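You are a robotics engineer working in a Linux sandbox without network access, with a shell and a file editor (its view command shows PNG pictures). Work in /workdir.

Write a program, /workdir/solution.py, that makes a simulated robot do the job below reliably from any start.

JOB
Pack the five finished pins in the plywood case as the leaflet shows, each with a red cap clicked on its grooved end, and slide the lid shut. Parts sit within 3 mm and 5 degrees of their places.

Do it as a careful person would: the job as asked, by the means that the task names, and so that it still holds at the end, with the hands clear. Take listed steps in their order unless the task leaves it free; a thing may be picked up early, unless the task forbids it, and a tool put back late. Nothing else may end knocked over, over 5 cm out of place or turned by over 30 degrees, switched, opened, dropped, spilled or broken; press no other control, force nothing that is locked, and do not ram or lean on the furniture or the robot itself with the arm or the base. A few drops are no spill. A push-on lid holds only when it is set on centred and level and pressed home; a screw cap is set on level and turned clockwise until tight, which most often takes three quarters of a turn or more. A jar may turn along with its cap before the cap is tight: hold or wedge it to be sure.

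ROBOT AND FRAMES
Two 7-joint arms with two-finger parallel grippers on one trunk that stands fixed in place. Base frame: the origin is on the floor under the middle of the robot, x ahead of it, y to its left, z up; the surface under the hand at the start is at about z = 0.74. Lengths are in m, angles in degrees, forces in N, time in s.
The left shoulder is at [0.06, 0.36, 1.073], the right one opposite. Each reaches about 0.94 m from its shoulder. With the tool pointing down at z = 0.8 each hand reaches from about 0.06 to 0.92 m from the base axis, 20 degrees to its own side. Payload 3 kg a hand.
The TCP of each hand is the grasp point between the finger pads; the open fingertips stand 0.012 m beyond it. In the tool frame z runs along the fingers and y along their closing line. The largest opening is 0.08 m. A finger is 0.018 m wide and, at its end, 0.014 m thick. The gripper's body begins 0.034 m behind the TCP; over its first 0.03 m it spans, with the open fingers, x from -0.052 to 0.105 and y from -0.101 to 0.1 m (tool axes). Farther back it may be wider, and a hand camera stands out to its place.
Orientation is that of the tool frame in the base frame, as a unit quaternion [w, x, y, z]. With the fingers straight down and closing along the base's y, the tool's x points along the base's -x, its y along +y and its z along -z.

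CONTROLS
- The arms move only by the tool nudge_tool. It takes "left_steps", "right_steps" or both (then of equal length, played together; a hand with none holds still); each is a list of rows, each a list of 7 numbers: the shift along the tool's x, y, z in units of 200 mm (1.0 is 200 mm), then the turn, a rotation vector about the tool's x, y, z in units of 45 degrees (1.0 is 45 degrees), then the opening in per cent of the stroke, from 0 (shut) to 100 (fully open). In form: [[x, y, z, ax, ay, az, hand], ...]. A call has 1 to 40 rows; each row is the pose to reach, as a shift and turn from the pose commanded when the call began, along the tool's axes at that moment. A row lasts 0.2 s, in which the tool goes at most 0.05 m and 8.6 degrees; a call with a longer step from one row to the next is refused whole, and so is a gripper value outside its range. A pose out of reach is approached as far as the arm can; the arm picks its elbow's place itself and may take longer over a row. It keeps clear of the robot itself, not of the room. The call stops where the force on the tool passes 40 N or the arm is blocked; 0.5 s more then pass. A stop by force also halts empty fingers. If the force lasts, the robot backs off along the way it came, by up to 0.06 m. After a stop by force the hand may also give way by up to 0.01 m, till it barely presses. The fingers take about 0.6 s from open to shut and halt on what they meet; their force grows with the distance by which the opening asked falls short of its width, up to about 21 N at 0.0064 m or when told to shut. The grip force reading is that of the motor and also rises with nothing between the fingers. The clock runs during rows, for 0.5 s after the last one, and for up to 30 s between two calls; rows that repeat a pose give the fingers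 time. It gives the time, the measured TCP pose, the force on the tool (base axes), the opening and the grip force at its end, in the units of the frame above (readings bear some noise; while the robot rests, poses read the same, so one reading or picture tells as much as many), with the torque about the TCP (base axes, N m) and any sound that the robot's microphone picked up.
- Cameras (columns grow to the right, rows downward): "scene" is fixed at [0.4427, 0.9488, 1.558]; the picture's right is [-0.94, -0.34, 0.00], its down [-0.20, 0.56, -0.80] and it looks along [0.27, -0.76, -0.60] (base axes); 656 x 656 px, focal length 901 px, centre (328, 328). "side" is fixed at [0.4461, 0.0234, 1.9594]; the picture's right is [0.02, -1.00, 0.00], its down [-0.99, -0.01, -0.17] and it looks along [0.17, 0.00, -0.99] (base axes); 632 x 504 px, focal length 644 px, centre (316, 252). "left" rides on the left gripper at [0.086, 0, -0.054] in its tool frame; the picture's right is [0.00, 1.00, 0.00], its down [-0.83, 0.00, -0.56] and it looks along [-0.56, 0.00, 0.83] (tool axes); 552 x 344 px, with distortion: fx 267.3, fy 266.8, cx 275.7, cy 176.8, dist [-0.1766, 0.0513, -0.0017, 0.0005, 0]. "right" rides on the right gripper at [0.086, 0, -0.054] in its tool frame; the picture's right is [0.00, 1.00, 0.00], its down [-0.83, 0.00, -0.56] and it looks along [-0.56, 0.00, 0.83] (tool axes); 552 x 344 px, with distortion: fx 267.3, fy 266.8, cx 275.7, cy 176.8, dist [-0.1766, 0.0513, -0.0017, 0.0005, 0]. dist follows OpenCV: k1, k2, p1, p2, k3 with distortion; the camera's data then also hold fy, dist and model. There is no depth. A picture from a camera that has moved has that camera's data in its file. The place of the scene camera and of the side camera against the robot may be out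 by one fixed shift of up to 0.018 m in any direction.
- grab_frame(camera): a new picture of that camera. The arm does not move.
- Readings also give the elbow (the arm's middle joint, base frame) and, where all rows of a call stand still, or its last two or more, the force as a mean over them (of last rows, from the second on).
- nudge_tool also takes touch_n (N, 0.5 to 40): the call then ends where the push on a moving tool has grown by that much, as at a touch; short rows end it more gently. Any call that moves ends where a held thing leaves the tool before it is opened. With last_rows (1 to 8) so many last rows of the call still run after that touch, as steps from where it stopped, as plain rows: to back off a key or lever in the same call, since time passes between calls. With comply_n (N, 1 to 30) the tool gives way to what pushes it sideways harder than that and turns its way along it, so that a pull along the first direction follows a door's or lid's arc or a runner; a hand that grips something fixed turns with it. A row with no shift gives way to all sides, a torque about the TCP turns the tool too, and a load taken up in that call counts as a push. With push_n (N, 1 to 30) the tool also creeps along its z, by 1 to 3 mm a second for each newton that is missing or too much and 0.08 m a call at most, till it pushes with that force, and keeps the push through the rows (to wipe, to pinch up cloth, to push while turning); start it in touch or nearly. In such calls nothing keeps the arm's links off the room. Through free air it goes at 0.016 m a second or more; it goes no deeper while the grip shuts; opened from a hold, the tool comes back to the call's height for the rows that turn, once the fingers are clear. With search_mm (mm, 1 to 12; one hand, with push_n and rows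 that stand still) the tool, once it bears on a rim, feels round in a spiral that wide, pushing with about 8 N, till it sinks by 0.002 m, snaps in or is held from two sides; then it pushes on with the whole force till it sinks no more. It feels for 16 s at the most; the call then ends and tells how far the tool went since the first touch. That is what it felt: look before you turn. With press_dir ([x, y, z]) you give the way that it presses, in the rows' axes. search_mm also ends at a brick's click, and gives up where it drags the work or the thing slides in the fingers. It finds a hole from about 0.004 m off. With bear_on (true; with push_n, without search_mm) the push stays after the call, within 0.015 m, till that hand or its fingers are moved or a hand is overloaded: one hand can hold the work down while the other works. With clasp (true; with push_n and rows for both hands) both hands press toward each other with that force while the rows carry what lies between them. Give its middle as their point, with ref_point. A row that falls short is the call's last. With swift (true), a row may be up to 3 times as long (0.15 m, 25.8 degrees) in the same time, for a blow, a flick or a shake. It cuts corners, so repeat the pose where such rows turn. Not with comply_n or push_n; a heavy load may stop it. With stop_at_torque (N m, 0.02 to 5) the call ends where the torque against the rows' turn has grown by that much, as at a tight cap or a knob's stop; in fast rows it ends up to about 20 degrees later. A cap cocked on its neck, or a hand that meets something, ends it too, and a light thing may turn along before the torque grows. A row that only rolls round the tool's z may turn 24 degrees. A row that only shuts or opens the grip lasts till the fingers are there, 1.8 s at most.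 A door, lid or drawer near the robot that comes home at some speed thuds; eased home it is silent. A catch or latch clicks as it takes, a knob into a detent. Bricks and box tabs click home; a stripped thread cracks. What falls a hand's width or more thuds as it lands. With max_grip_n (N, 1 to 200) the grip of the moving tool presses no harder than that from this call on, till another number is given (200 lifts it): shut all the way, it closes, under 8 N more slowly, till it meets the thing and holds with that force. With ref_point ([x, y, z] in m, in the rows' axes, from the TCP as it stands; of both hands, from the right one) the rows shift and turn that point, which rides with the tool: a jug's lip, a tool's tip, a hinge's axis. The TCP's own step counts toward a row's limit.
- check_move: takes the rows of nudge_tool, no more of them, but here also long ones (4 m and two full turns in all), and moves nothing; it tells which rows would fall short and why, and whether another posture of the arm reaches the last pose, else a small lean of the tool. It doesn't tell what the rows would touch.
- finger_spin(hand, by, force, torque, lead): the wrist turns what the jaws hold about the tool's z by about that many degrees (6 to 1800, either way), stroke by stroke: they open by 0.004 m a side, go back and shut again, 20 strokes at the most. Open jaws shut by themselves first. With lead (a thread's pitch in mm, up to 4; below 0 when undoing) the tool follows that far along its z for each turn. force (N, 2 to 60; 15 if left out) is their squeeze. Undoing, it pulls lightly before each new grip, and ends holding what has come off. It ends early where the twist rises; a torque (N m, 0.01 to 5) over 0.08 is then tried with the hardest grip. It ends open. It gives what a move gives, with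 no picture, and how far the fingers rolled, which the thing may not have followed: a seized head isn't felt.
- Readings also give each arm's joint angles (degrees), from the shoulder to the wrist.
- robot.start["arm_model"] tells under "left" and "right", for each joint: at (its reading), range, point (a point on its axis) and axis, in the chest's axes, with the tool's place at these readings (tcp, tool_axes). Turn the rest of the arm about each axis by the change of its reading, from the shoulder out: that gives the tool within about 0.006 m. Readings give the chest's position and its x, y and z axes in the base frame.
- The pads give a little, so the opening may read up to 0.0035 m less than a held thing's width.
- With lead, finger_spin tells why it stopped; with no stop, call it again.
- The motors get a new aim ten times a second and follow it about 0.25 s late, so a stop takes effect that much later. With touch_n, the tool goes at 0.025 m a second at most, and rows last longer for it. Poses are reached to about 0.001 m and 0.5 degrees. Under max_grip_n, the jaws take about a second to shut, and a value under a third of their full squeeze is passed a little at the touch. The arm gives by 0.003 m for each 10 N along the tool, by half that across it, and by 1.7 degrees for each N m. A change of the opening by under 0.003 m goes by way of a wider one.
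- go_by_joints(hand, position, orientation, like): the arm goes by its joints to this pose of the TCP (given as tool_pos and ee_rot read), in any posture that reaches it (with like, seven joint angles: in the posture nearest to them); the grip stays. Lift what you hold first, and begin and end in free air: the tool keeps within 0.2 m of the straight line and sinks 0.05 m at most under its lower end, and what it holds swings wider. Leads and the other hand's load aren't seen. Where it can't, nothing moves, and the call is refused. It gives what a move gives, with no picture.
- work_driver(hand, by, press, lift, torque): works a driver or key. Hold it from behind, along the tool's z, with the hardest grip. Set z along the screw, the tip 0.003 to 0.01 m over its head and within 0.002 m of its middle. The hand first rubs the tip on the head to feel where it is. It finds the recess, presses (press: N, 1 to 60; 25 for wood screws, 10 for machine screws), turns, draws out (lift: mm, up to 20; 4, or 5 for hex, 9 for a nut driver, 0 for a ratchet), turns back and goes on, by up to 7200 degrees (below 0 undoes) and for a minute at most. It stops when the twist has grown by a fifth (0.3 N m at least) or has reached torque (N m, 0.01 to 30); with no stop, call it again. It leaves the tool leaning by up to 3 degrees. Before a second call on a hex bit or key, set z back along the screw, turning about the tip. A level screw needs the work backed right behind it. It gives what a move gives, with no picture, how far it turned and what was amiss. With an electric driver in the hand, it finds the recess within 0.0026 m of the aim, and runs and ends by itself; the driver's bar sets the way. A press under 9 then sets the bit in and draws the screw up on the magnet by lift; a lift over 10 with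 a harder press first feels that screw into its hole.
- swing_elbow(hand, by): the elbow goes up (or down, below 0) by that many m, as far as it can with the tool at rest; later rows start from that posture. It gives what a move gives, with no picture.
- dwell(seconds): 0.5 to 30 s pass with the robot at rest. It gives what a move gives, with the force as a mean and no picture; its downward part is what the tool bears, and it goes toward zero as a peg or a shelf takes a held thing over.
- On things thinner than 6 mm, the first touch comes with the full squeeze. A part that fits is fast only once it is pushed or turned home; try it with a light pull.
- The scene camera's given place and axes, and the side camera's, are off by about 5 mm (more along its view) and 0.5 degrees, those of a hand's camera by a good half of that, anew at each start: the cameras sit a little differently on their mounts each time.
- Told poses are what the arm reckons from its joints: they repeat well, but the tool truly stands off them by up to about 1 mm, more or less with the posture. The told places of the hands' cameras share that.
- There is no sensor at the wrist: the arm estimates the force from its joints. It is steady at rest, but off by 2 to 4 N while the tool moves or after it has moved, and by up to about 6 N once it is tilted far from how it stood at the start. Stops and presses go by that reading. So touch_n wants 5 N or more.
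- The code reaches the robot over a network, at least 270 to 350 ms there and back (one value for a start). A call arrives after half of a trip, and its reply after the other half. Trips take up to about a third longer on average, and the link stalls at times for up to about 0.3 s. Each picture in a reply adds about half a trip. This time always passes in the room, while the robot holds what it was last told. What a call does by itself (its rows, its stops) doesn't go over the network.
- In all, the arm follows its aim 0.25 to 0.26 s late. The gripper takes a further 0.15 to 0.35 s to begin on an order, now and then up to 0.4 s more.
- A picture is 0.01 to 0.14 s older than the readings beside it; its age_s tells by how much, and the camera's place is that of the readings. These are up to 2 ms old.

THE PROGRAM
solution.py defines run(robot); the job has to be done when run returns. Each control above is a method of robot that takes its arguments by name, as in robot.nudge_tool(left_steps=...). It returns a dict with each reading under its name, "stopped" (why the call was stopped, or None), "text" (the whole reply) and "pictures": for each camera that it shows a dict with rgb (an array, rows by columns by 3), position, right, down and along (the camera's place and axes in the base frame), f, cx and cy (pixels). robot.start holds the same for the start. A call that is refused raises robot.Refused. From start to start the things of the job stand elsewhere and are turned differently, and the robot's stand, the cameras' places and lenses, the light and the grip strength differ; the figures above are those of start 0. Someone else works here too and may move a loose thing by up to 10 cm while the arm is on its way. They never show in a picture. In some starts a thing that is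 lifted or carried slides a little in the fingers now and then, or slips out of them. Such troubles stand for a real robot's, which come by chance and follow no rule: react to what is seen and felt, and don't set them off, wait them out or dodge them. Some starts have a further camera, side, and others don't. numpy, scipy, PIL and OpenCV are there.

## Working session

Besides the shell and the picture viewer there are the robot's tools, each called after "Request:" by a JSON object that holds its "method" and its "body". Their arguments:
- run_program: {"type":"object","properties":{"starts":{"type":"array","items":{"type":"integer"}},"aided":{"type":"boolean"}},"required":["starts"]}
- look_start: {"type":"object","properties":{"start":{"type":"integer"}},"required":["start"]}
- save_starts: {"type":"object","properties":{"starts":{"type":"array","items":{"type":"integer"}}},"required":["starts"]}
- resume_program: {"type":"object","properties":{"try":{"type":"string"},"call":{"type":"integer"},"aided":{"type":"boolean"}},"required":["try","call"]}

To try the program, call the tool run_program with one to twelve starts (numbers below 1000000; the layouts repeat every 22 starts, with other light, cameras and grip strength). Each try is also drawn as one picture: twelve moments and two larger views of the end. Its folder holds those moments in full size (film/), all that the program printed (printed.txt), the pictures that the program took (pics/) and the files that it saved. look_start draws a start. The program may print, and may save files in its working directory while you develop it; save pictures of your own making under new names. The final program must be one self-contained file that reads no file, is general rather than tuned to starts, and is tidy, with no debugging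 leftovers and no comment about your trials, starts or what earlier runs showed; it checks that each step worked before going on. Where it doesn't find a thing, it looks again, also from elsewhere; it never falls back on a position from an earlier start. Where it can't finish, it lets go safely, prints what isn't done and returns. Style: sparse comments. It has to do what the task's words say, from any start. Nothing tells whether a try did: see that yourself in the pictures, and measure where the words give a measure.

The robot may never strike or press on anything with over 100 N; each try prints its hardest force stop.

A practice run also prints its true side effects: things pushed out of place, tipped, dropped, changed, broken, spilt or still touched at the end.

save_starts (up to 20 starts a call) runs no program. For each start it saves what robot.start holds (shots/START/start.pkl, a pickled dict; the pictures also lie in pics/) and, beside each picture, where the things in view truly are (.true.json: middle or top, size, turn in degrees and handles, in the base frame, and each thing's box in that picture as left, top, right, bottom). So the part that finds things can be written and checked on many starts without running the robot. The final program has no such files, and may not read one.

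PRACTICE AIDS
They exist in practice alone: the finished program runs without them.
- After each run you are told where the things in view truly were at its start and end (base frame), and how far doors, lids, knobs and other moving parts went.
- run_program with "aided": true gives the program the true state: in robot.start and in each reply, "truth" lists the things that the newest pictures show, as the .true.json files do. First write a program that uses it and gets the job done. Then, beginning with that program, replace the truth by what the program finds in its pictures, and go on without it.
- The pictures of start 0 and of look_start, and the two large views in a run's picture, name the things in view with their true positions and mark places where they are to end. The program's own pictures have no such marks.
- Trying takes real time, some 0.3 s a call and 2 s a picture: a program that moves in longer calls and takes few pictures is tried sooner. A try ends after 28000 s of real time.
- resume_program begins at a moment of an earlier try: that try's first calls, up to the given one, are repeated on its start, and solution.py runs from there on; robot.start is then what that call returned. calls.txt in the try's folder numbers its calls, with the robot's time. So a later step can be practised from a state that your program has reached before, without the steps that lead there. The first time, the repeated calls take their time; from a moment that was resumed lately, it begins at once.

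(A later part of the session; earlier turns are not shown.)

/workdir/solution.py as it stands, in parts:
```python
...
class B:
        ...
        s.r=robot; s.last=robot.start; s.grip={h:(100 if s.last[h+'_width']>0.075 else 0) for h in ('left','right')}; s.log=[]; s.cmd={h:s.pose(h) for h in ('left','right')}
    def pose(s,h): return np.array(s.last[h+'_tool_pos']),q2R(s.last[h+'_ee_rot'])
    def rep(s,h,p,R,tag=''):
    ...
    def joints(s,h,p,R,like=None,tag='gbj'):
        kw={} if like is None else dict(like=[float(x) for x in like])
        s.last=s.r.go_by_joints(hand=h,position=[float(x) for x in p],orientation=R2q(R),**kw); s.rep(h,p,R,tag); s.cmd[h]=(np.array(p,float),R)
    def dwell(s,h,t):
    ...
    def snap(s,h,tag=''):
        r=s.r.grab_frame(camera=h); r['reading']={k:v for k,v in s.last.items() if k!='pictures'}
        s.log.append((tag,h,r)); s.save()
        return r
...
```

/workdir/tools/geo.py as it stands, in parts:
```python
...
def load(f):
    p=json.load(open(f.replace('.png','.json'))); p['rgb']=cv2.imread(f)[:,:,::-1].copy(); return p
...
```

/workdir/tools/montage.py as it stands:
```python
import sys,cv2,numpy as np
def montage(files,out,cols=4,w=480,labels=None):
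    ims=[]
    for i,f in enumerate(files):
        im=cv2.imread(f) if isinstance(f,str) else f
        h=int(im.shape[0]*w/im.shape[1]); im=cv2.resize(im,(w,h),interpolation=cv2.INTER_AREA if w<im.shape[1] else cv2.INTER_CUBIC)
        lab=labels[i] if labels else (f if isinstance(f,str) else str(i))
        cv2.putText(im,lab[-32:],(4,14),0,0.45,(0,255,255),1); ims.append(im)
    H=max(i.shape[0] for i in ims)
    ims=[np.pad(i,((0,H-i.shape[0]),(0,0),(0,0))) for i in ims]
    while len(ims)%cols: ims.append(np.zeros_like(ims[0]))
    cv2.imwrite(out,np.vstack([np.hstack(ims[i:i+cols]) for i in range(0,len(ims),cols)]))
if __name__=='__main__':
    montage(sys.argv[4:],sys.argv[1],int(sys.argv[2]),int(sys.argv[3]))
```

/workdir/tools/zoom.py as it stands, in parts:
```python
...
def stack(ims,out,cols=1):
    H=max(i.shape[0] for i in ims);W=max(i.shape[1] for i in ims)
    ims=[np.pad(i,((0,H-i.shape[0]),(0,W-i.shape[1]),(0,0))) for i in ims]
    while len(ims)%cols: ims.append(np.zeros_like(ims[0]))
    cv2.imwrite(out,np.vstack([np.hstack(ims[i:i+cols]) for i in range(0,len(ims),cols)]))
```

View /workdir/view/l007.png

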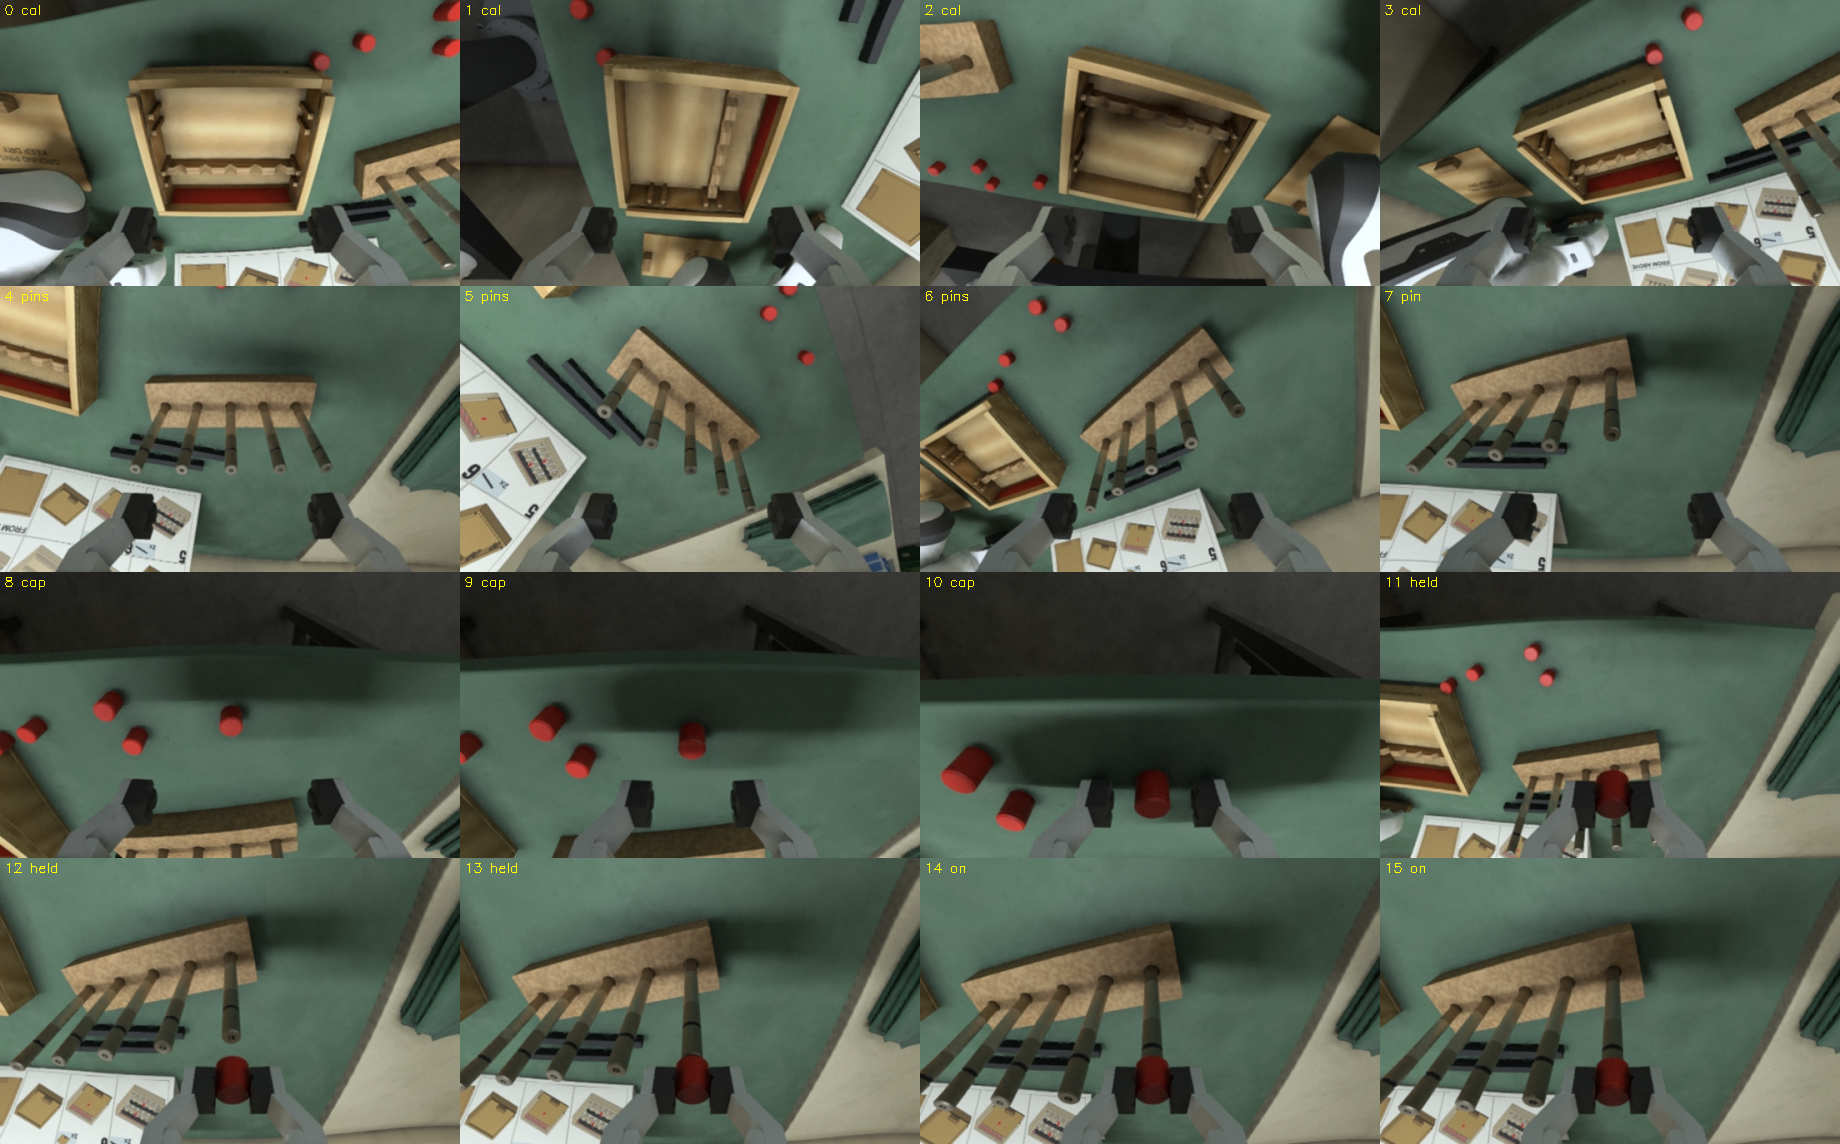

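View /workdir/view/l009.png

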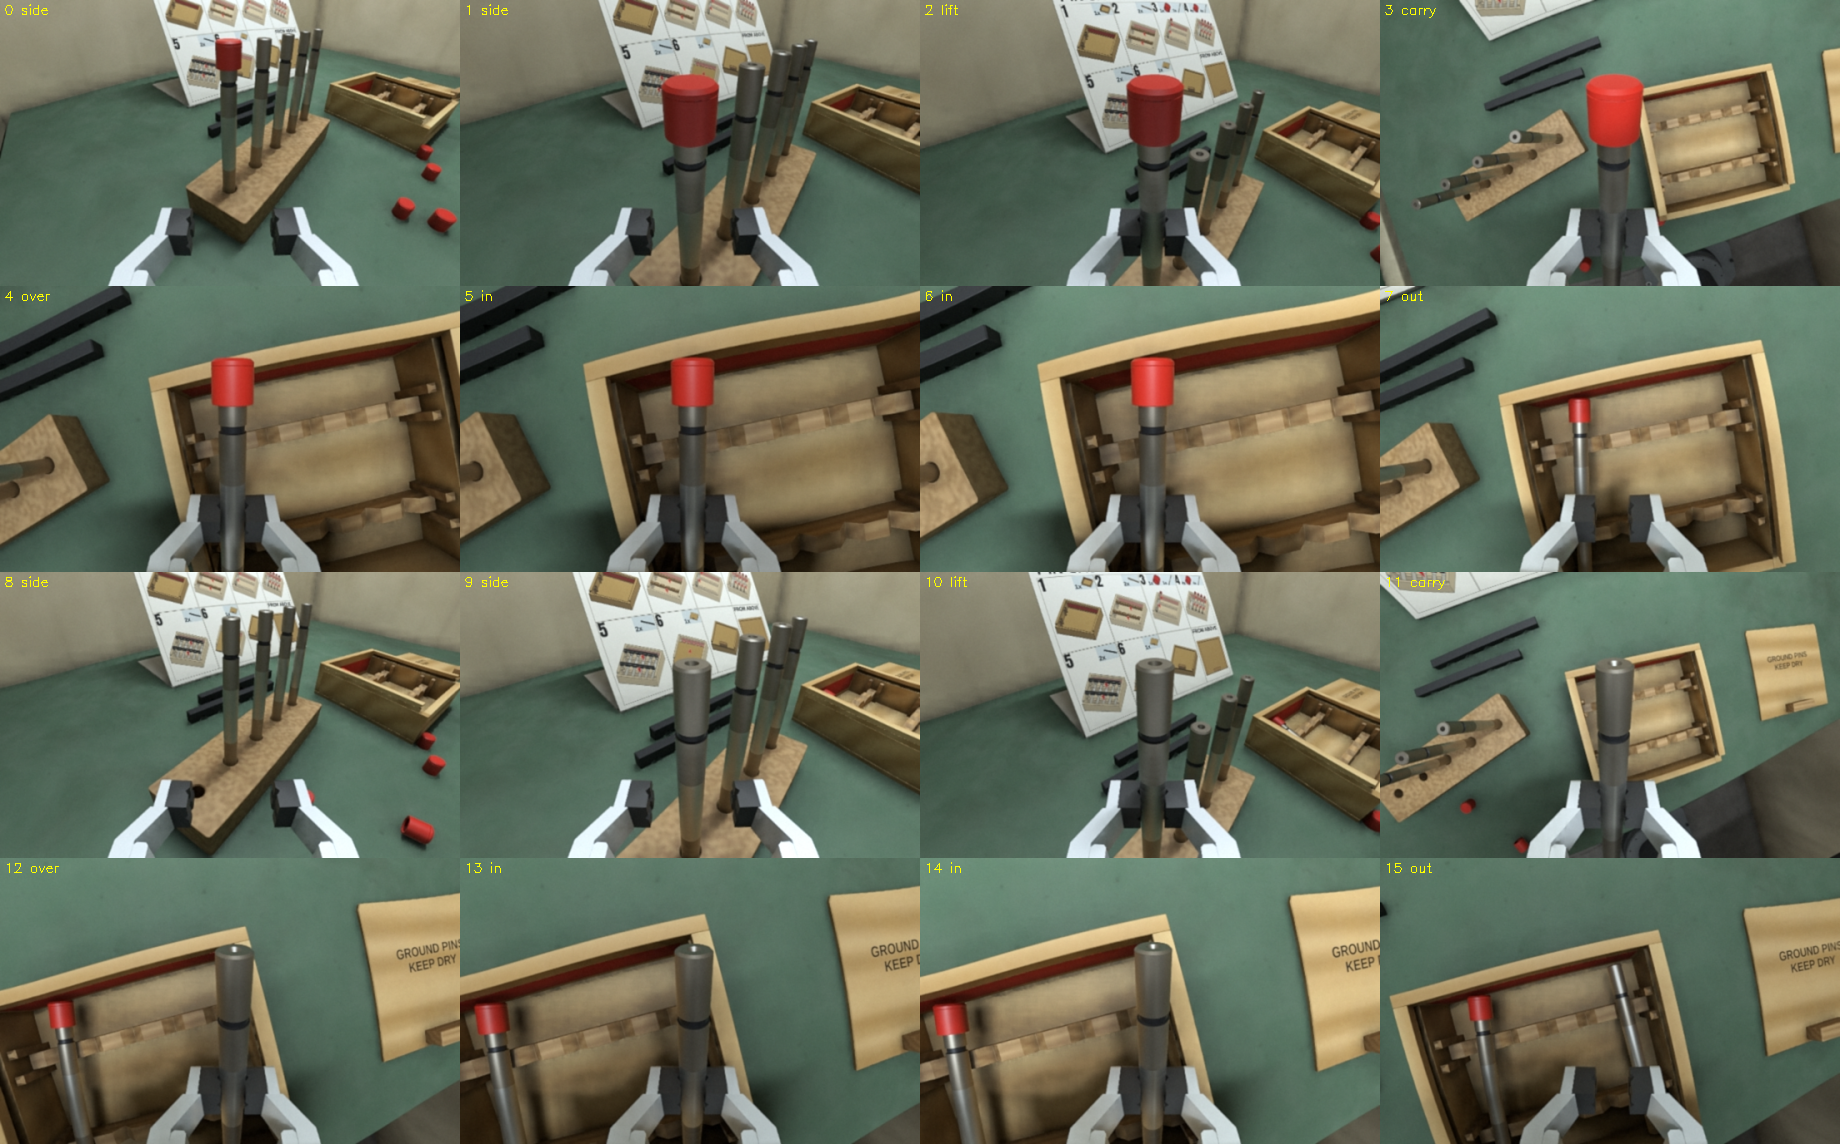

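```bash
cd /workdir && mkdir -p src && cat > src/a_geometry.py <<'EOF'
"""Pack five capped pins into the plywood case as the leaflet shows and slide the lid shut.

Lengths are in mm and angles in degrees. Poses are 4 x 4 matrices in the base frame. A part's
own frame has its origin in the middle of its foot, x away from the robot, y left and z up.
"""
from collections import namedtuple
from itertools import product

import cv2
import numpy as np
from scipy.spatial import ConvexHull
from scipy.spatial.transform import Rotation

TABLE = 740.0
DOWN = np.diag([-1.0, 1.0, -1.0, 1.0])


# ---------------------------------------------------------------- geometry

def shift(x=0.0, y=0.0, z=0.0):
    pose = np.eye(4)
    pose[:3, 3] = x, y, z
    return pose


def twist(step):
    pose = shift(*step[:3])
    pose[:3, :3] = Rotation.from_rotvec(np.radians(step[3:])).as_matrix()
    return pose


def untwist(pose):
    return np.r_[pose[:3, 3], np.degrees(Rotation.from_matrix(pose[:3, :3]).as_rotvec())]


def turn(x=0.0, y=0.0, z=0.0):
    return twist(np.array([0, 0, 0, x, y, z], float))


def inv(pose):
    return np.linalg.inv(pose)


def apply(pose, points):
    return np.asarray(points, float) @ pose[:3, :3].T + pose[:3, 3]


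def on_table(x, y, yaw=0.0):
    return shift(x, y, TABLE) @ turn(z=yaw)


def at(position, pose):
    """The pose's orientation at another position."""
    moved = pose.copy()
    moved[:3, 3] = position
    return moved


def heading(pose):
    return float(np.degrees(np.arctan2(pose[1, 0], pose[0, 0])))


def apart(a, b):
    return float(np.linalg.norm(a[:2, 3] - b[:2, 3]))


def blend(a, b, part):
    step = untwist(inv(a) @ b)
    return a @ twist(step * part)


def unit(vectors):
    return vectors / (np.linalg.norm(vectors, axis=-1, keepdims=True) + 1e-12)


def grid(*axes):
    return np.stack(np.meshgrid(*axes, indexing='ij'), -1).astype(float)


def corners(x, y, z):
    return np.array(list(product(x, y, z)), float)


def pierced(points, eye, planes):
    """Which points a convex solid hides from the eye."""
    depth = points @ planes[:, :3].T + planes[:, 3] + 0.1
    rate = (eye - points) @ planes[:, :3].T
    cross = -depth / np.where(np.abs(rate) < 1e-9, 1e-9, rate)
    enter = np.where(rate < 0, cross, 0).max(1).clip(0)
    leave = np.where(rate >= 0, cross, 1).min(1).clip(None, 1)
    return leave > enter


EOF
cat > src/b_shapes.py <<'EOF'
# ---------------------------------------------------------------- the parts

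class Shape:
    """Straight edges, turned outlines (radius, height) about z, and the convex solids behind them."""

    def __init__(self, size, solids, lines=(), turned=(), spacing=2.0):
        self.size, self.turned = np.array(size, float), turned
        self.planes = [np.unique(ConvexHull(s).equations.round(6), axis=0) for s in solids]
        self.spacing = spacing
        self.edges = [self.along(a, b) for line in lines for a, b in zip(line, line[1:])]

    def along(self, a, b):
        a, b = np.array(a, float), np.array(b, float)
        count = max(1, int(np.linalg.norm(b - a) / self.spacing))
        points = a + (np.arange(1, count + 1) / (count + 1))[:, None] * (b - a)
        return points, np.tile(unit(b - a), (count, 1))

    def rims(self, profile, eye):
        angle = np.radians(np.arange(0, 360, 9))
        out = np.stack([np.cos(angle), np.sin(angle), 0 * angle], 1)
        bearing, distance = np.arctan2(eye[1], eye[0]), np.hypot(eye[0], eye[1])
        for (r0, z0), (r1, z1), (r2, z2) in zip(profile, profile[1:], profile[2:]):
            ring = r1 * out + [0, 0, z1]
            below = ((eye - ring) * ((z1 - z0) * out + [0, 0, r0 - r1])).sum(1) > 0
            above = ((eye - ring) * ((z2 - z1) * out + [0, 0, r1 - r2])).sum(1) > 0
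            yield ring[below != above], np.cross([0, 0, 1], out)[below != above]
            if r1 == r2 < distance:
                for side in bearing + np.array([-1, 1]) * np.arccos(r1 / distance):
                    x, y = r1 * np.cos(side), r1 * np.sin(side)
                    yield self.along((x, y, z1), (x, y, z2))

    def hides(self, points, eye):
        return np.any([pierced(points, eye, planes) for planes in self.planes], axis=0)

    def outline(self, eye):
        """Points on the edges that the eye sees, their directions and the edge each is on."""
        edges = self.edges + [rim for profile in self.turned for rim in self.rims(profile, eye)]
        points, directions = (np.concatenate(part) for part in zip(*edges))
        edge = np.concatenate([np.full(len(e[0]), k) for k, e in enumerate(edges)])
        seen = ~self.hides(points, eye)
        return points[seen], directions[seen], edge[seen]

    def cloud(self, gap=8.0):
        half = self.size[:2] / 2
        spans = (-half[0], half[0]), (-half[1], half[1]), (0, self.size[2])
        return grid(*[np.linspace(a, b, int((b - a) / gap) + 2) for a, b in spans]).reshape(-1, 3)


def loop(x, y, z):
    return [(x[0], y[0], z), (x[1], y[0], z), (x[1], y[1], z), (x[0], y[1], z), (x[0], y[0], z)]


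def posts(x, y, z):
    return [[(a, b, z[0]), (a, b, z[1])] for a in x for b in y]


def drum(radius, z):
    return [(radius * np.cos(a), radius * np.sin(a), h) for a in np.arange(12) * np.pi / 6 for h in z]


FLOOR, LEDGE, RIM = 6.0, 46.2, 58.0
INNER_X, INNER_Y, SLOT_X, PITCH = 79.25, 85.25, 38.0, 32.0
PIN_LEVEL, PIN_FOOT, PIN_LENGTH, CAPPED_LENGTH, HOLE_PITCH = 26.5, 8.0, 150.0, 153.0, 45.0
HANDLE_X, PLATE, HANDLE_TOP = -72.5, 4.0, 24.0


def case_shape():
    x, y = INNER_X, INNER_Y
    solids = [corners((-88, 88), (-95, 95), (0, FLOOR)), corners((-88, -x), (-95, 95), (0, LEDGE)),
              corners((x, 88), (-95, 95), (0, RIM))]
    lines = [loop((-x, x), (-y, y), FLOOR)]
    for s in (-1, 1):
        solids += [corners((-88, 88), (s * y, s * 95), (0, LEDGE)), corners((-76, 88), (s * y, s * 95), (52.2, RIM)),
                   corners((-76, 88), (s * 90.5, s * 95), (0, RIM))]
        solids += [corners((c - 12.4, c + 12.4), (s * 78.7, s * y), (0, 44)) for c in (-SLOT_X, SLOT_X)]
        lines += [[(x, 0, RIM), (x, s * y, RIM), (-76, s * y, RIM), (-76, s * 95, RIM), (88, s * 95, RIM), (88, 0, RIM)],
                  [(-x, 0, LEDGE), (-x, s * y, LEDGE), (x, s * y, LEDGE)],
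                  [(-88, 0, LEDGE), (-88, s * 95, LEDGE), (-88, s * 95, 0)], [(88, s * 95, 0), (88, s * 95, RIM)]]
    return Shape((176, 190, RIM), solids, lines, spacing=2.5)


def beech_shape():
    top = [(-84.5, 20.0)]
    for notch in PITCH * np.arange(-2, 3):
        top += [(notch - 8, 20.0), (notch, 12.0), (notch + 8, 20.0)]
    top.append((84.5, 20.0))
    solids = [[(x, y, z) for x in (-6, 6) for y, h in pair for z in (0, h)] for pair in zip(top, top[1:])]
    lines = [[(x, y, z) for y, z in top] for x in (-6, 6)] + posts((-6, 6), (-84.5, 84.5), (0, 20))
    lines += [[(-6, y, z), (6, y, z)] for y, z in top]
    return Shape((12, 169, 20), solids + [corners((-6, 6), (-84.5, 84.5), (0, 12))], lines, spacing=1.5)


def block_shape(x, y, z, spacing):
    x, y = (-x / 2, x / 2), (-y / 2, y / 2)
    return Shape((2 * x[1], 2 * y[1], z), [corners(x, y, (0, z))], [loop(x, y, z)] + posts(x, y, (0, z)), spacing=spacing)


def lid_shape():
    x, y = (HANDLE_X - 6, HANDLE_X + 6), (-25, 25)
    plate = [(-83.5, -89.5), (80.5, -89.5), (83.5, -86.5), (83.5, 86.5), (80.5, 89.5), (-83.5, 89.5), (-83.5, -89.5)]
    solids = [[(*p, z) for p in plate for z in (0, PLATE)], corners(x, y, (0, HANDLE_TOP))]
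    lines = [[(*p, PLATE) for p in plate], loop(x, y, HANDLE_TOP)] + posts(x, y, (PLATE, HANDLE_TOP))
    return Shape((167, 179, PLATE), solids, lines)


def cap_profile(z):
    return [(0, z), (8.5, z), (8.5, z + 16.5), (7.0, z + 18), (0, z + 18)]


PIN_PROFILE = [(0, 0), (5, 0), (6, 1), (6, PIN_LENGTH - 1), (5, PIN_LENGTH), (0, PIN_LENGTH)]
SHAPES = {
    'case': case_shape(),
    'beech comb': beech_shape(),
    'black comb': block_shape(12, 169, 17, 1.5),
    'block': block_shape(60, 240, 30, 2.5),
    'lid': lid_shape(),
    'cap': Shape((17, 17, 18), [drum(7.0, (0.5, 17.5))], turned=[cap_profile(0)], spacing=1.0),
    'pin': Shape((12, 12, PIN_LENGTH), [drum(5.0, (1, 149))], turned=[PIN_PROFILE]),
    'capped pin': Shape((17, 17, CAPPED_LENGTH), [drum(5.0, (1, 149)), drum(8.3, (135.2, 151))],
                        turned=[PIN_PROFILE, cap_profile(CAPPED_LENGTH - 18)], spacing=1.5),
}
FINGER = Shape((0, 0, 0), [np.r_[corners((-11, 11), (-0.5, 17), (-7, 14)), corners((-13, 13), (8, 29), (-45, -18))]])


EOF
cat > src/c_vision.py <<'EOF'
# ---------------------------------------------------------------- vision

Thing = namedtuple('Thing', 'kind pose score')


class Shot:
    """A hand camera's picture, with the place it was taken from."""

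    def __init__(self, picture, tool, opening, mount):
        self.lens, self.tool, self.opening = picture, tool, opening
        self.told = shift(*1000 * np.array(picture['position']))
        axes = np.array([picture['right'], picture['down'], picture['along']]).T
        self.told[:3, :3] = Rotation.from_matrix(axes).as_matrix()
        self.pose = self.told @ mount
        rgb = np.asarray(picture['rgb'], np.float32)
        self.linear = cv2.GaussianBlur((rgb / 255) ** 2.2, (0, 0), 0.5)
        self.log = np.log(cv2.GaussianBlur(rgb, (0, 0), 0.8) + 12)
        du, dv = (cv2.Sobel(self.log, cv2.CV_32F, k, 1 - k, scale=1 / 8) for k in (1, 0))
        self.tensor = np.stack([(du * du).sum(2), (du * dv).sum(2), (dv * dv).sum(2)], -1)

    def pixels(self, local):
        lens = self.lens
        k1, k2, p1, p2, k3 = lens.get('dist', (0,) * 5)
        depth = np.maximum(local[..., 2], 1.0)
        x, y = np.clip(local[..., 0] / depth, -3, 3), np.clip(local[..., 1] / depth, -3, 3)
        r = x * x + y * y
        gain = 1 + r * (k1 + r * (k2 + r * k3))
        u = x * gain + 2 * p1 * x * y + p2 * (r + 2 * x * x)
        v = y * gain + 2 * p2 * x * y + p1 * (r + 2 * y * y)
        return np.stack([lens['f'] * u + lens['cx'], lens.get('fy', lens['f']) * v + lens['cy']], -1)

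    def project(self, points):
        return self.pixels(apply(inv(self.pose), points))

    def sees(self, points, others=()):
        """Which points are in the picture and not behind the fingers or the other things."""
        pixel = self.project(points)
        seen = np.all((pixel > 3) & (pixel < np.array(self.log.shape[1::-1]) - 4), axis=-1)
        fingers = [(FINGER, self.tool @ turn(z=side) @ shift(y=self.opening / 2)) for side in (0, 180)]
        for shape, pose in fingers + [(SHAPES[thing.kind], thing.pose) for thing in others]:
            seen &= ~shape.hides(apply(inv(pose), points), apply(inv(pose), self.pose[:3, 3]))
        return seen

    def outline(self, shape, pose, others):
        """Visible edge points: place on the shape, pixel, normal, edge number, pixels per camera mm."""
        points, directions, edge = shape.outline(apply(inv(pose), self.pose[:3, 3]))
        seen = self.sees(apply(pose, points), others)
        to_camera = inv(self.pose) @ pose
        local = apply(to_camera, points[seen])
        pixel = self.pixels(local)
        slope = np.stack([(self.pixels(local + 0.01 * e) - pixel) / 0.01 for e in np.eye(3)], -1)
        tangent = unit(np.einsum('nij,nj->ni', slope, directions[seen] @ to_camera[:3, :3].T))
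        return points[seen], pixel, tangent[:, ::-1] * [-1, 1], edge[seen], slope

    def crispness(self, pixel, normal):
        """From 0 to 1: how plainly an edge with that normal passes through each pixel."""
        uu, uv, vv = np.moveaxis(sample(self.tensor, pixel), -1, 0)
        across = uu * normal[:, 0] ** 2 + 2 * uv * normal[:, 0] * normal[:, 1] + vv * normal[:, 1] ** 2
        lead = np.sqrt(across.clip(0)) - np.sqrt((uu + vv - across).clip(0))
        return np.tanh(lead.clip(0) / 0.07)

    def nearest_edges(self, pixel, normal, reach):
        """How far along each normal the picture has an edge, and how much to trust it."""
        steps = np.arange(-reach - 1, reach + 1.01, 0.5)
        line = pixel[:, None] + steps[:, None] * normal[:, None]
        side = 1.2 * normal[:, None, ::-1] * [-1, 1]
        values = sum(sample(self.linear, line + k * side, cv2.INTER_CUBIC) for k in (-1, 0, 1)) / 3
        change = np.linalg.norm(values[:, 2:] - values[:, :-2], axis=2)
        contrast = change / (np.linalg.norm(values[:, 1:-1], axis=2) + 0.02)
        peak = (change[:, 1:-1] >= change[:, :-2]) & (change[:, 1:-1] > change[:, 2:])
        merit = peak * np.tanh(contrast[:, 1:-1] / 0.3) * np.exp(-(steps[2:-2] / reach) ** 2)
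        rows, best = np.arange(len(pixel)), merit.argmax(1) + 1
        a, b, c = (change[rows, best + k] for k in (-1, 0, 1))
        offset = steps[best + 1] + 0.25 * ((a - c) / np.minimum(a - 2 * b + c, -1e-9)).clip(-1, 1)
        return offset, (merit.max(1) > 0) * ((contrast[rows, best] - 0.03) / 0.15).clip(0, 1)


def sample(image, pixel, mode=cv2.INTER_LINEAR):
    pixel = np.asarray(pixel, np.float32)
    if not pixel.size:
        return np.zeros(pixel.shape[:-1] + image.shape[2:], np.float32)
    sheet = pixel if pixel.ndim == 3 else pixel[None]
    return cv2.remap(image, sheet, None, mode).reshape(pixel.shape[:-1] + image.shape[2:])


def motion(points, slope, to_camera):
    """Pixels per mm and per degree of the shape's six motions, for each point."""
    linear = slope @ to_camera[:3, :3]
    return np.concatenate([linear, np.radians(np.cross(points[:, None], linear))], 2)


def support(shot, shape, pose, others=()):
    _, pixel, normal, _, _ = shot.outline(shape, pose, others)
    return float(shot.crispness(pixel, normal).mean()) if len(pixel) >= 12 else 0.0


def align(shot, shape, pose, spans, pivot=(0, 0, 0), others=()):
    """The best pose on a lattice that spans so far along each of the shape's motions."""
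    points, pixel, normal, _, slope = shot.outline(shape, pose, others)
    if len(points) < 12:
        return pose
    pick = np.linspace(0, len(points) - 1, min(len(points), 160)).astype(int)
    rate = motion(points[pick] - pivot, slope[pick], inv(shot.pose) @ pose)
    speed = np.percentile(np.linalg.norm(rate, axis=1), 85, axis=0)
    halves = np.ceil(np.array(spans) * speed / 1.5).clip(0, 14).astype(int)
    steps = grid(*[np.linspace(-s, s, 2 * n + 1) for s, n in zip(spans, halves)]).reshape(-1, 6)
    merit = shot.crispness(pixel[pick] + np.einsum('nij,kj->kni', rate, steps), normal[pick]).mean(1)
    merit -= 0.02 * ((steps / (np.array(spans) + 1e-9)) ** 2).sum(1)
    return pose @ shift(*pivot) @ twist(steps[merit.argmax()]) @ inv(shift(*pivot))


def edge_equations(shot, shape, pose, reach, pivot, others):
    """Rates for the shape's and the camera's motions, the offsets to explain, and their weights."""
    points, pixel, normal, edge, slope = shot.outline(shape, pose, others)
    offset, trust = shot.nearest_edges(pixel, normal, reach)
    if reach < 3.5:
        gap = pixel[:, None] - pixel
        crowded = (np.abs(gap).max(2) < 3) & (edge[:, None] != edge) & (np.abs(normal @ normal.T) > 0.8)
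        trust = trust * np.where(crowded.any(1), 0.1, 1)
    to_camera = inv(shot.pose) @ pose
    own = motion(points - pivot, slope, to_camera)
    camera = -motion(apply(to_camera, points), slope, np.eye(4))
    return np.einsum('ni,nij->nj', normal, np.concatenate([own, camera], 2)), offset, trust


def robust_step(rates, offset, trust, give, strayed, scale):
    step, stiffness = np.zeros(len(give)), 1 / (np.array(give) + 1e-4) ** 2
    for _ in range(8):
        weight = 0.5 * trust / (1 + ((offset - rates @ step) / scale) ** 2) ** 2
        step = np.linalg.solve(rates.T @ (rates * weight[:, None]) + np.diag(stiffness),
                               rates.T @ (weight * offset) - stiffness * strayed)
        scale = max(0.8 * scale, 0.4)
    return step


def fit(shot, kind, guess, give, spans=None, pivot=(0, 0, 0), others=()):
    """Lay a part's edges on the picture's. give: how far each of its motions may be off the guess."""
    shape, about = SHAPES[kind], shift(*pivot)
    pose = guess if spans is None else align(shot, shape, guess, spans, pivot, others)
    for reach in (4, 3, 2, 2):
        rates, offset, trust = edge_equations(shot, shape, pose, reach, pivot, others)
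        strayed = untwist(inv(guess @ about) @ pose @ about)
        pose = pose @ about @ twist(robust_step(rates[:, :6], offset, trust, give, strayed, reach / 2)) @ inv(about)
    return Thing(kind, pose, support(shot, shape, pose, others))


def calibrate(shots, pose, others=()):
    """The camera's error on its mount, from several pictures of the case at rest."""
    shape, count, mount, level = SHAPES['case'], len(shots), np.eye(4), pose
    poses = [fit(s, 'case', pose, (20, 20, 0, 0, 0, 10), (9, 9, 0, 0, 0, 2), others=others).pose for s in shots]
    give = np.r_[50, 50, 0.3, 0, 0, 20, 3, 3, 3, 0.4, 0.4, 0.4, np.tile([0.25, 0.25, 0.25, 0.03, 0.03, 0.03], count)]
    for reach in (4, 3, 3, 2, 2):
        blocks = []
        for k, shot in enumerate(shots):
            rates, offset, trust = edge_equations(shot, shape, poses[k], reach, (0, 0, 0), others)
            offset = offset + rates[:, :6] @ untwist(inv(pose) @ poses[k])
            blocks.append((np.c_[rates, np.kron(np.eye(count)[k], rates[:, :6])], offset, trust))
        rates, offset, trust = (np.concatenate(part) for part in zip(*blocks))
        start = np.r_[np.zeros(12), np.concatenate([untwist(inv(pose) @ p) for p in poses])]
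        strayed = np.r_[untwist(inv(level) @ pose), untwist(mount), np.zeros(6 * count)]
        step = start + robust_step(rates, offset - rates @ start, trust, give, strayed + start, reach / 2)
        pose, mount = pose @ twist(step[:6]), mount @ twist(step[6:12])
        poses = [pose @ twist(own) for own in step[12:].reshape(count, 6)]
        for shot in shots:
            shot.pose = shot.told @ mount
    scatter = max(apart(pose, p) for p in poses)
    return mount, Thing('case', pose, min(support(s, shape, pose, others) for s in shots)), scatter


EOF
cat > tools/dev.py <<'EOF'
import sys,json,glob,pickle,os,time
sys.path.insert(0,'/workdir/tools')
_src=''.join(open(f).read() for f in sorted(glob.glob('/workdir/src/[a-z]_*.py')))
exec(compile(_src,'solution','exec'))
from montage import montage
np.set_printoptions(precision=2,suppress=True,linewidth=200)
NOM=np.eye(4); NOM[:3,3]=[86,0,-54]
def _nom():
    s=pickle.load(open('/workdir/shots/0/start.pkl','rb')); p=s['pictures']['right']
    tool=tpose(s,'right'); return inv(tool)@Shot(p,tool,80,np.eye(4)).told
def tpose(r,h):
    q=r[h+'_ee_rot']; T=shift(*1000*np.array(r[h+'_tool_pos'])); T[:3,:3]=Rotation.from_quat([*q[1:],q[0]]).as_matrix(); return T
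NOM=_nom()
def shot_file(f,opening=80,mount=np.eye(4)):
    p=json.load(open(f.replace('.png','.json'))); p['rgb']=cv2.imread(f)[:,:,::-1].copy()
    s=Shot(p,np.eye(4),opening,mount); s.tool=s.told@inv(NOM); return s
def shot_log(e,mount=np.eye(4)):
    t,h,x=e; return Shot(x['pictures'][h],tpose(x['reading'],h),1000*x['reading'][h+'_width'],mount)
def draw(shot,things,k=3,box=None,gamma=0.7,others=()):
    im=cv2.resize((255*(shot.lens['rgb'][:,:,::-1]/255.)**gamma).astype(np.uint8),None,fx=k,fy=k,interpolation=cv2.INTER_CUBIC)
    allp=[]
    for t in things:
        _,px,n,_,_=shot.outline(SHAPES[t.kind],t.pose,others); allp.append(px)
        for q in px: cv2.circle(im,tuple(int(z) for z in ((q+0.5)*k-0.5).round()),1 if k>2 else 0,(255,255,0),-1)
        if len(px) and box is None: cv2.putText(im,'%s %.2f'%(t.kind[:5],t.score),tuple(int(z) for z in px.min(0)*k),0,0.45,(0,255,255),1)
    if box=='auto':
        a=np.concatenate(allp); box=[*np.maximum(a.min(0)-10,0).astype(int),*(a.max(0)+10).astype(int)]
    return im if box is None else im[box[1]*k:box[3]*k,box[0]*k:box[2]*k]
def show(p): return np.r_[p[:3,3]-[0,0,TABLE],untwist(p)[3:]]
def tile(ims,out,cols):
    H=max(i.shape[0] for i in ims);W=max(i.shape[1] for i in ims)
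    ims=[np.pad(i,((0,H-i.shape[0]),(0,W-i.shape[1]),(0,0))) for i in ims]
    while len(ims)%cols: ims.append(np.zeros_like(ims[0]))
    cv2.imwrite(out,np.vstack([np.hstack(ims[i:i+cols]) for i in range(0,len(ims),cols)]))
EOF
cat > /tmp/t1.py <<'EOF'
from dev import *
print(untwist(NOM))
fs=sorted(glob.glob('/workdir/runs/004_start0/pics/0[012]*_right.png'))[1:10]
S=[shot_file(f) for f in fs]
t=time.time(); m,c,sc=calibrate(S,on_table(792,-37,-6)); print('R9',untwist(m),show(c.pose),c.score,sc,time.time()-t)
for idx in ([0,2,4],[1,3,5,7],[0,4,6,8]):
    S=[shot_file(fs[i]) for i in idx]; m2,c,sc=calibrate(S,on_table(792,-37,-6)); print(idx,untwist(m2),show(c.pose),c.score,sc)
L=pickle.load(open('/workdir/runs/007_start0/log.pkl','rb'))
S=[shot_log(e) for e in L[:4]]
t=time.time(); ml,c,sc=calibrate(S,on_table(685,-9,-6)); print('L',untwist(ml),show(c.pose),c.score,sc,time.time()-t)
for s in S: f=fit(s,'case',c.pose,(20,20,0,0,0,10)); print(show(f.pose),f.score)
pickle.dump((m,ml),open('/workdir/view/mounts0.pkl','wb'))
EOF
cd tools && PYTHONPATH=. python3 /tmp/t1.py
```

```text
Traceback (most recent call last):
  File "/tmp/t1.py", line 1, in <module>
    from dev import *
  File "/workdir/tools/dev.py", line 4, in <module>
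    exec(compile(_src,'solution','exec'))
    ~~~~^^^^^^^^^^^^^^^^^^^^^^^^^^^^^^^^^
  File "solution", line 9, in <module>
    s=pickle.load(open('/workdir/shots/0/start.pkl','rb')); p=s['pictures']['right']
    ^^^^^^
ModuleNotFoundError: No module named 'cv2'
```

```bash
cd /workdir && echo $PYTHONPATH && cat > py <<'EOF'
#!/bin/bash
PYTHONPATH=$PYTHONPATH:/workdir/tools OMP_NUM_THREADS=1 OPENBLAS_NUM_THREADS=1 exec python3 "$@"
EOF
chmod +x py && ./py /tmp/t1.py
```

```text
[ 86.     0.3  -53.4  -26.81 -26.85  87.13]
R9 [ 0.17  0.97 -4.2  -0.03  0.43  0.04] [792.1  -37.8   -0.39  -0.    -0.    -5.97] 0.8481702047224685 0.22951040942804007 3.3636653423309326
[0, 2, 4] [ 0.13  1.1  -4.45 -0.07  0.45  0.02] [792.34 -37.71  -0.05   0.    -0.    -5.93] 0.8483498312675686 0.0558597098540283
[1, 3, 5, 7] [-2.2   3.57  3.94 -0.24 -0.2  -0.06] [797.6  -40.62  -0.04  -0.    -0.    -6.04] 0.7206298355454185 0.364903182417158
[0, 4, 6, 8] [ 0.16  1.06 -4.27 -0.04  0.44  0.05] [792.13 -37.9   -0.24  -0.    -0.    -6.  ] 0.847904585913739 0.23473240426138256
L [-0.92 -1.08 -7.87  0.    0.07 -0.  ] [686.63  -8.44  -0.03  -0.    -0.    -5.78] 0.8774425762653075 0.19487040933882802 1.762707233428955
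[686.48  -8.38  -0.03  -0.    -0.    -5.77] 0.8811035726686219
[686.84  -8.46  -0.03  -0.    -0.    -5.8 ] 0.9701671575293553
[686.57  -8.31  -0.03  -0.    -0.    -5.76] 0.9565214629261166
[686.7   -8.66  -0.03  -0.    -0.    -5.79] 0.9460699792602039
```

```bash
cd /workdir && python3 - <<'EOF'
import re
s=open('src/c_vision.py').read()
s=s.replace("""    poses = [fit(s, 'case', pose, (20, 20, 0, 0, 0, 10), (9, 9, 0, 0, 0, 2), others=others).pose for s in shots]
""","""    poses = [fit(s, 'case', pose, (20, 20, 10, 0.5, 0.5, 10), (12, 12, 9, 0, 0, 0), others=others).pose for s in shots]
""")
s=s.replace("give = np.r_[50, 50, 0.3, 0, 0, 20, 3, 3, 3, 0.4","give = np.r_[50, 50, 0.3, 0, 0, 20, 3, 3, 6, 0.4")
open('src/c_vision.py','w').write(s)
EOF
./py /tmp/t1.py; cat > /tmp/t2.py <<'EOF'
from dev import *
mr,ml=pickle.load(open('/workdir/view/mounts0.pkl','rb'))
L=pickle.load(open('/workdir/runs/007_start0/log.pkl','rb'));M=pickle.load(open('/workdir/runs/009_start0/log.pkl','rb'))
ims=[]
for i in (8,9,10):
    s=shot_log(L[i],ml); f=fit(s,'cap',on_table(570,320),(5,5,0,0,0,0),(5,5,0,0,0,0)); print('cap',show(f.pose),f.score)
ims.append(draw(s,[f],6,'auto'))
for i in (11,12,13):
    s=shot_log(L[i],ml); s.opening=19; g=s.tool@shift(z=17.7)@DOWN; f=fit(s,'cap',g,(5,2,2,0,5,0),(3,2,2,0,0,0),pivot=(0,0,12)); print('held cap',untwist(inv(s.tool)@f.pose@DOWN),f.score)
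ims.append(draw(s,[f],6,'auto'))
for i in (4,5,6,7,12):
    s=shot_log(L[i],ml); f=fit(s,'pin',on_table(720,370)@shift(z=8),(3,3,0,1,1,0),(4,4,0,0,0,0),pivot=(0,0,150)); print('pin top',apply(f.pose,[0,0,150]),show(f.pose),f.score)
ims.append(draw(s,[f],5,'auto'))
for i in (0,1):
    s=shot_log(M[i],ml); f=fit(s,'capped pin',on_table(720,370)@shift(z=8),(3,3,2,1,1,0),(3,3,2,0,0,0),pivot=(0,0,150)); print('side top',apply(f.pose,[0,0,150]),show(f.pose),f.score)
ims.append(draw(s,[f],4,[220,70,340,240]))
for i in (2,3):
    s=shot_log(M[i],ml); g=s.tool@shift(z=5)@turn(y=90)@shift(z=-82); f=fit(s,'capped pin',g,(3,3,3,1,5,0),(3,2,3,0,5,0),pivot=(0,0,82)); print('held pin',untwist(inv(g@shift(z=82))@f.pose@shift(z=82)),f.score)
tile(ims,'/workdir/view/a.png',4)
EOF
./py /tmp/t2.py
```

```text
[ 86.     0.3  -53.4  -26.81 -26.85  87.13]
R9 [ 0.17  0.98 -4.22 -0.03  0.43  0.04] [792.1  -37.79  -0.37  -0.    -0.    -5.97] 0.8482042234558453 0.23583955493794043 3.8134713172912598
[0, 2, 4] [ 0.13  1.11 -4.51 -0.06  0.45  0.02] [792.32 -37.73  -0.02   0.    -0.    -5.94] 0.8484276421213736 0.056039746127739834
[1, 3, 5, 7] [ 0.45  1.06 -4.4  -0.03  0.38  0.08] [791.95 -37.72  -0.19  -0.    -0.    -6.01] 0.8784537439197718 0.2646869118047954
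[0, 4, 6, 8] [ 0.16  1.07 -4.3  -0.04  0.44  0.04] [792.13 -37.89  -0.22  -0.    -0.    -6.  ] 0.8479064759075396 0.2416429106374309
L [-0.92 -1.04 -7.93  0.    0.07  0.  ] [686.63  -8.44   0.02  -0.    -0.    -5.78] 0.8776158559119437 0.1976533428868048 1.7477869987487793
[686.48  -8.38   0.02  -0.    -0.    -5.78] 0.8813390741435384
[686.84  -8.46   0.02  -0.    -0.    -5.8 ] 0.9701423524784101
[686.58  -8.31   0.02  -0.    -0.    -5.76] 0.9564779566375842
[686.69  -8.65   0.02  -0.    -0.    -5.79] 0.9460496592658664
cap [571.68 320.54   0.    -0.     0.    -0.  ] 0.9893296330383485
cap [572.59 320.93   0.     0.     0.    -0.  ] 0.9933743171329815
cap [572.71 320.83   0.    -0.     0.    -0.  ] 0.9846000479268613
held cap [-0.34  0.44 16.69  0.    0.34  0.  ] 0.8557728873860254
held cap [ 0.07  0.28 16.15  0.   -0.1   0.  ] 0.859537347183542
held cap [-0.56  0.97 16.36  0.    0.65 -0.  ] 0.9158454250848377
pin top [721.71 370.85 898.  ] [721.74 370.63   8.    -0.09  -0.01  -0.  ] 0.7496406637284428
pin top [721.54 370.34 898.  ] [722.   370.4    8.     0.02  -0.18  -0.  ] 0.7434834399037991
pin top [722.14 370.79 898.  ] [722.01 370.73   8.    -0.02   0.05   0.  ] 0.7040130009664343
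pin top [721.76 370.74 898.  ] [722.35 370.76   8.     0.    -0.23  -0.  ] 0.7142125619570151
pin top [722.06 370.72 898.  ] [722.31 370.5    8.    -0.08  -0.1    0.  ] 0.7237712738912827
side top [721.48 371.04 898.47] [721.87 370.98   8.47  -0.02  -0.15  -0.  ] 0.767347387959111
side top [720.98 371.06 898.46] [721.91 370.57   8.46  -0.19  -0.35  -0.  ] 0.8485044759752589Traceback (most recent call last):
  File "/tmp/t2.py", line 18, in <module>
    s=shot_log(M[i],ml); g=s.tool@shift(z=5)@turn(y=90)@shift(z=-82); f=fit(s,'capped pin',g,(3,3,3,1,5,0),(3,2,3,0,5,0),pivot=(0,0,82)); print('held pin',untwist(inv(g@shift(z=82))@f.pose@shift(z=82)),f.score)
                                                                        ~~~^^^^^^^^^^^^^^^^^^^^^^^^^^^^^^^^^^^^^^^^^^^^^^^^^^^^^^^^^^^^^
  File "solution", line 356, in fit
  File "solution", line 324, in align
  File "solution", line 274, in crispness
  File "solution", line 300, in sample
cv2.error: OpenCV(4.12.0) /io/opencv/modules/imgproc/src/imgwarp.cpp:1713: error: (-215:Assertion failed) dst.cols < SHRT_MAX && dst.rows < SHRT_MAX && src.cols < SHRT_MAX && src.rows < SHRT_MAX in function 'remap'
```

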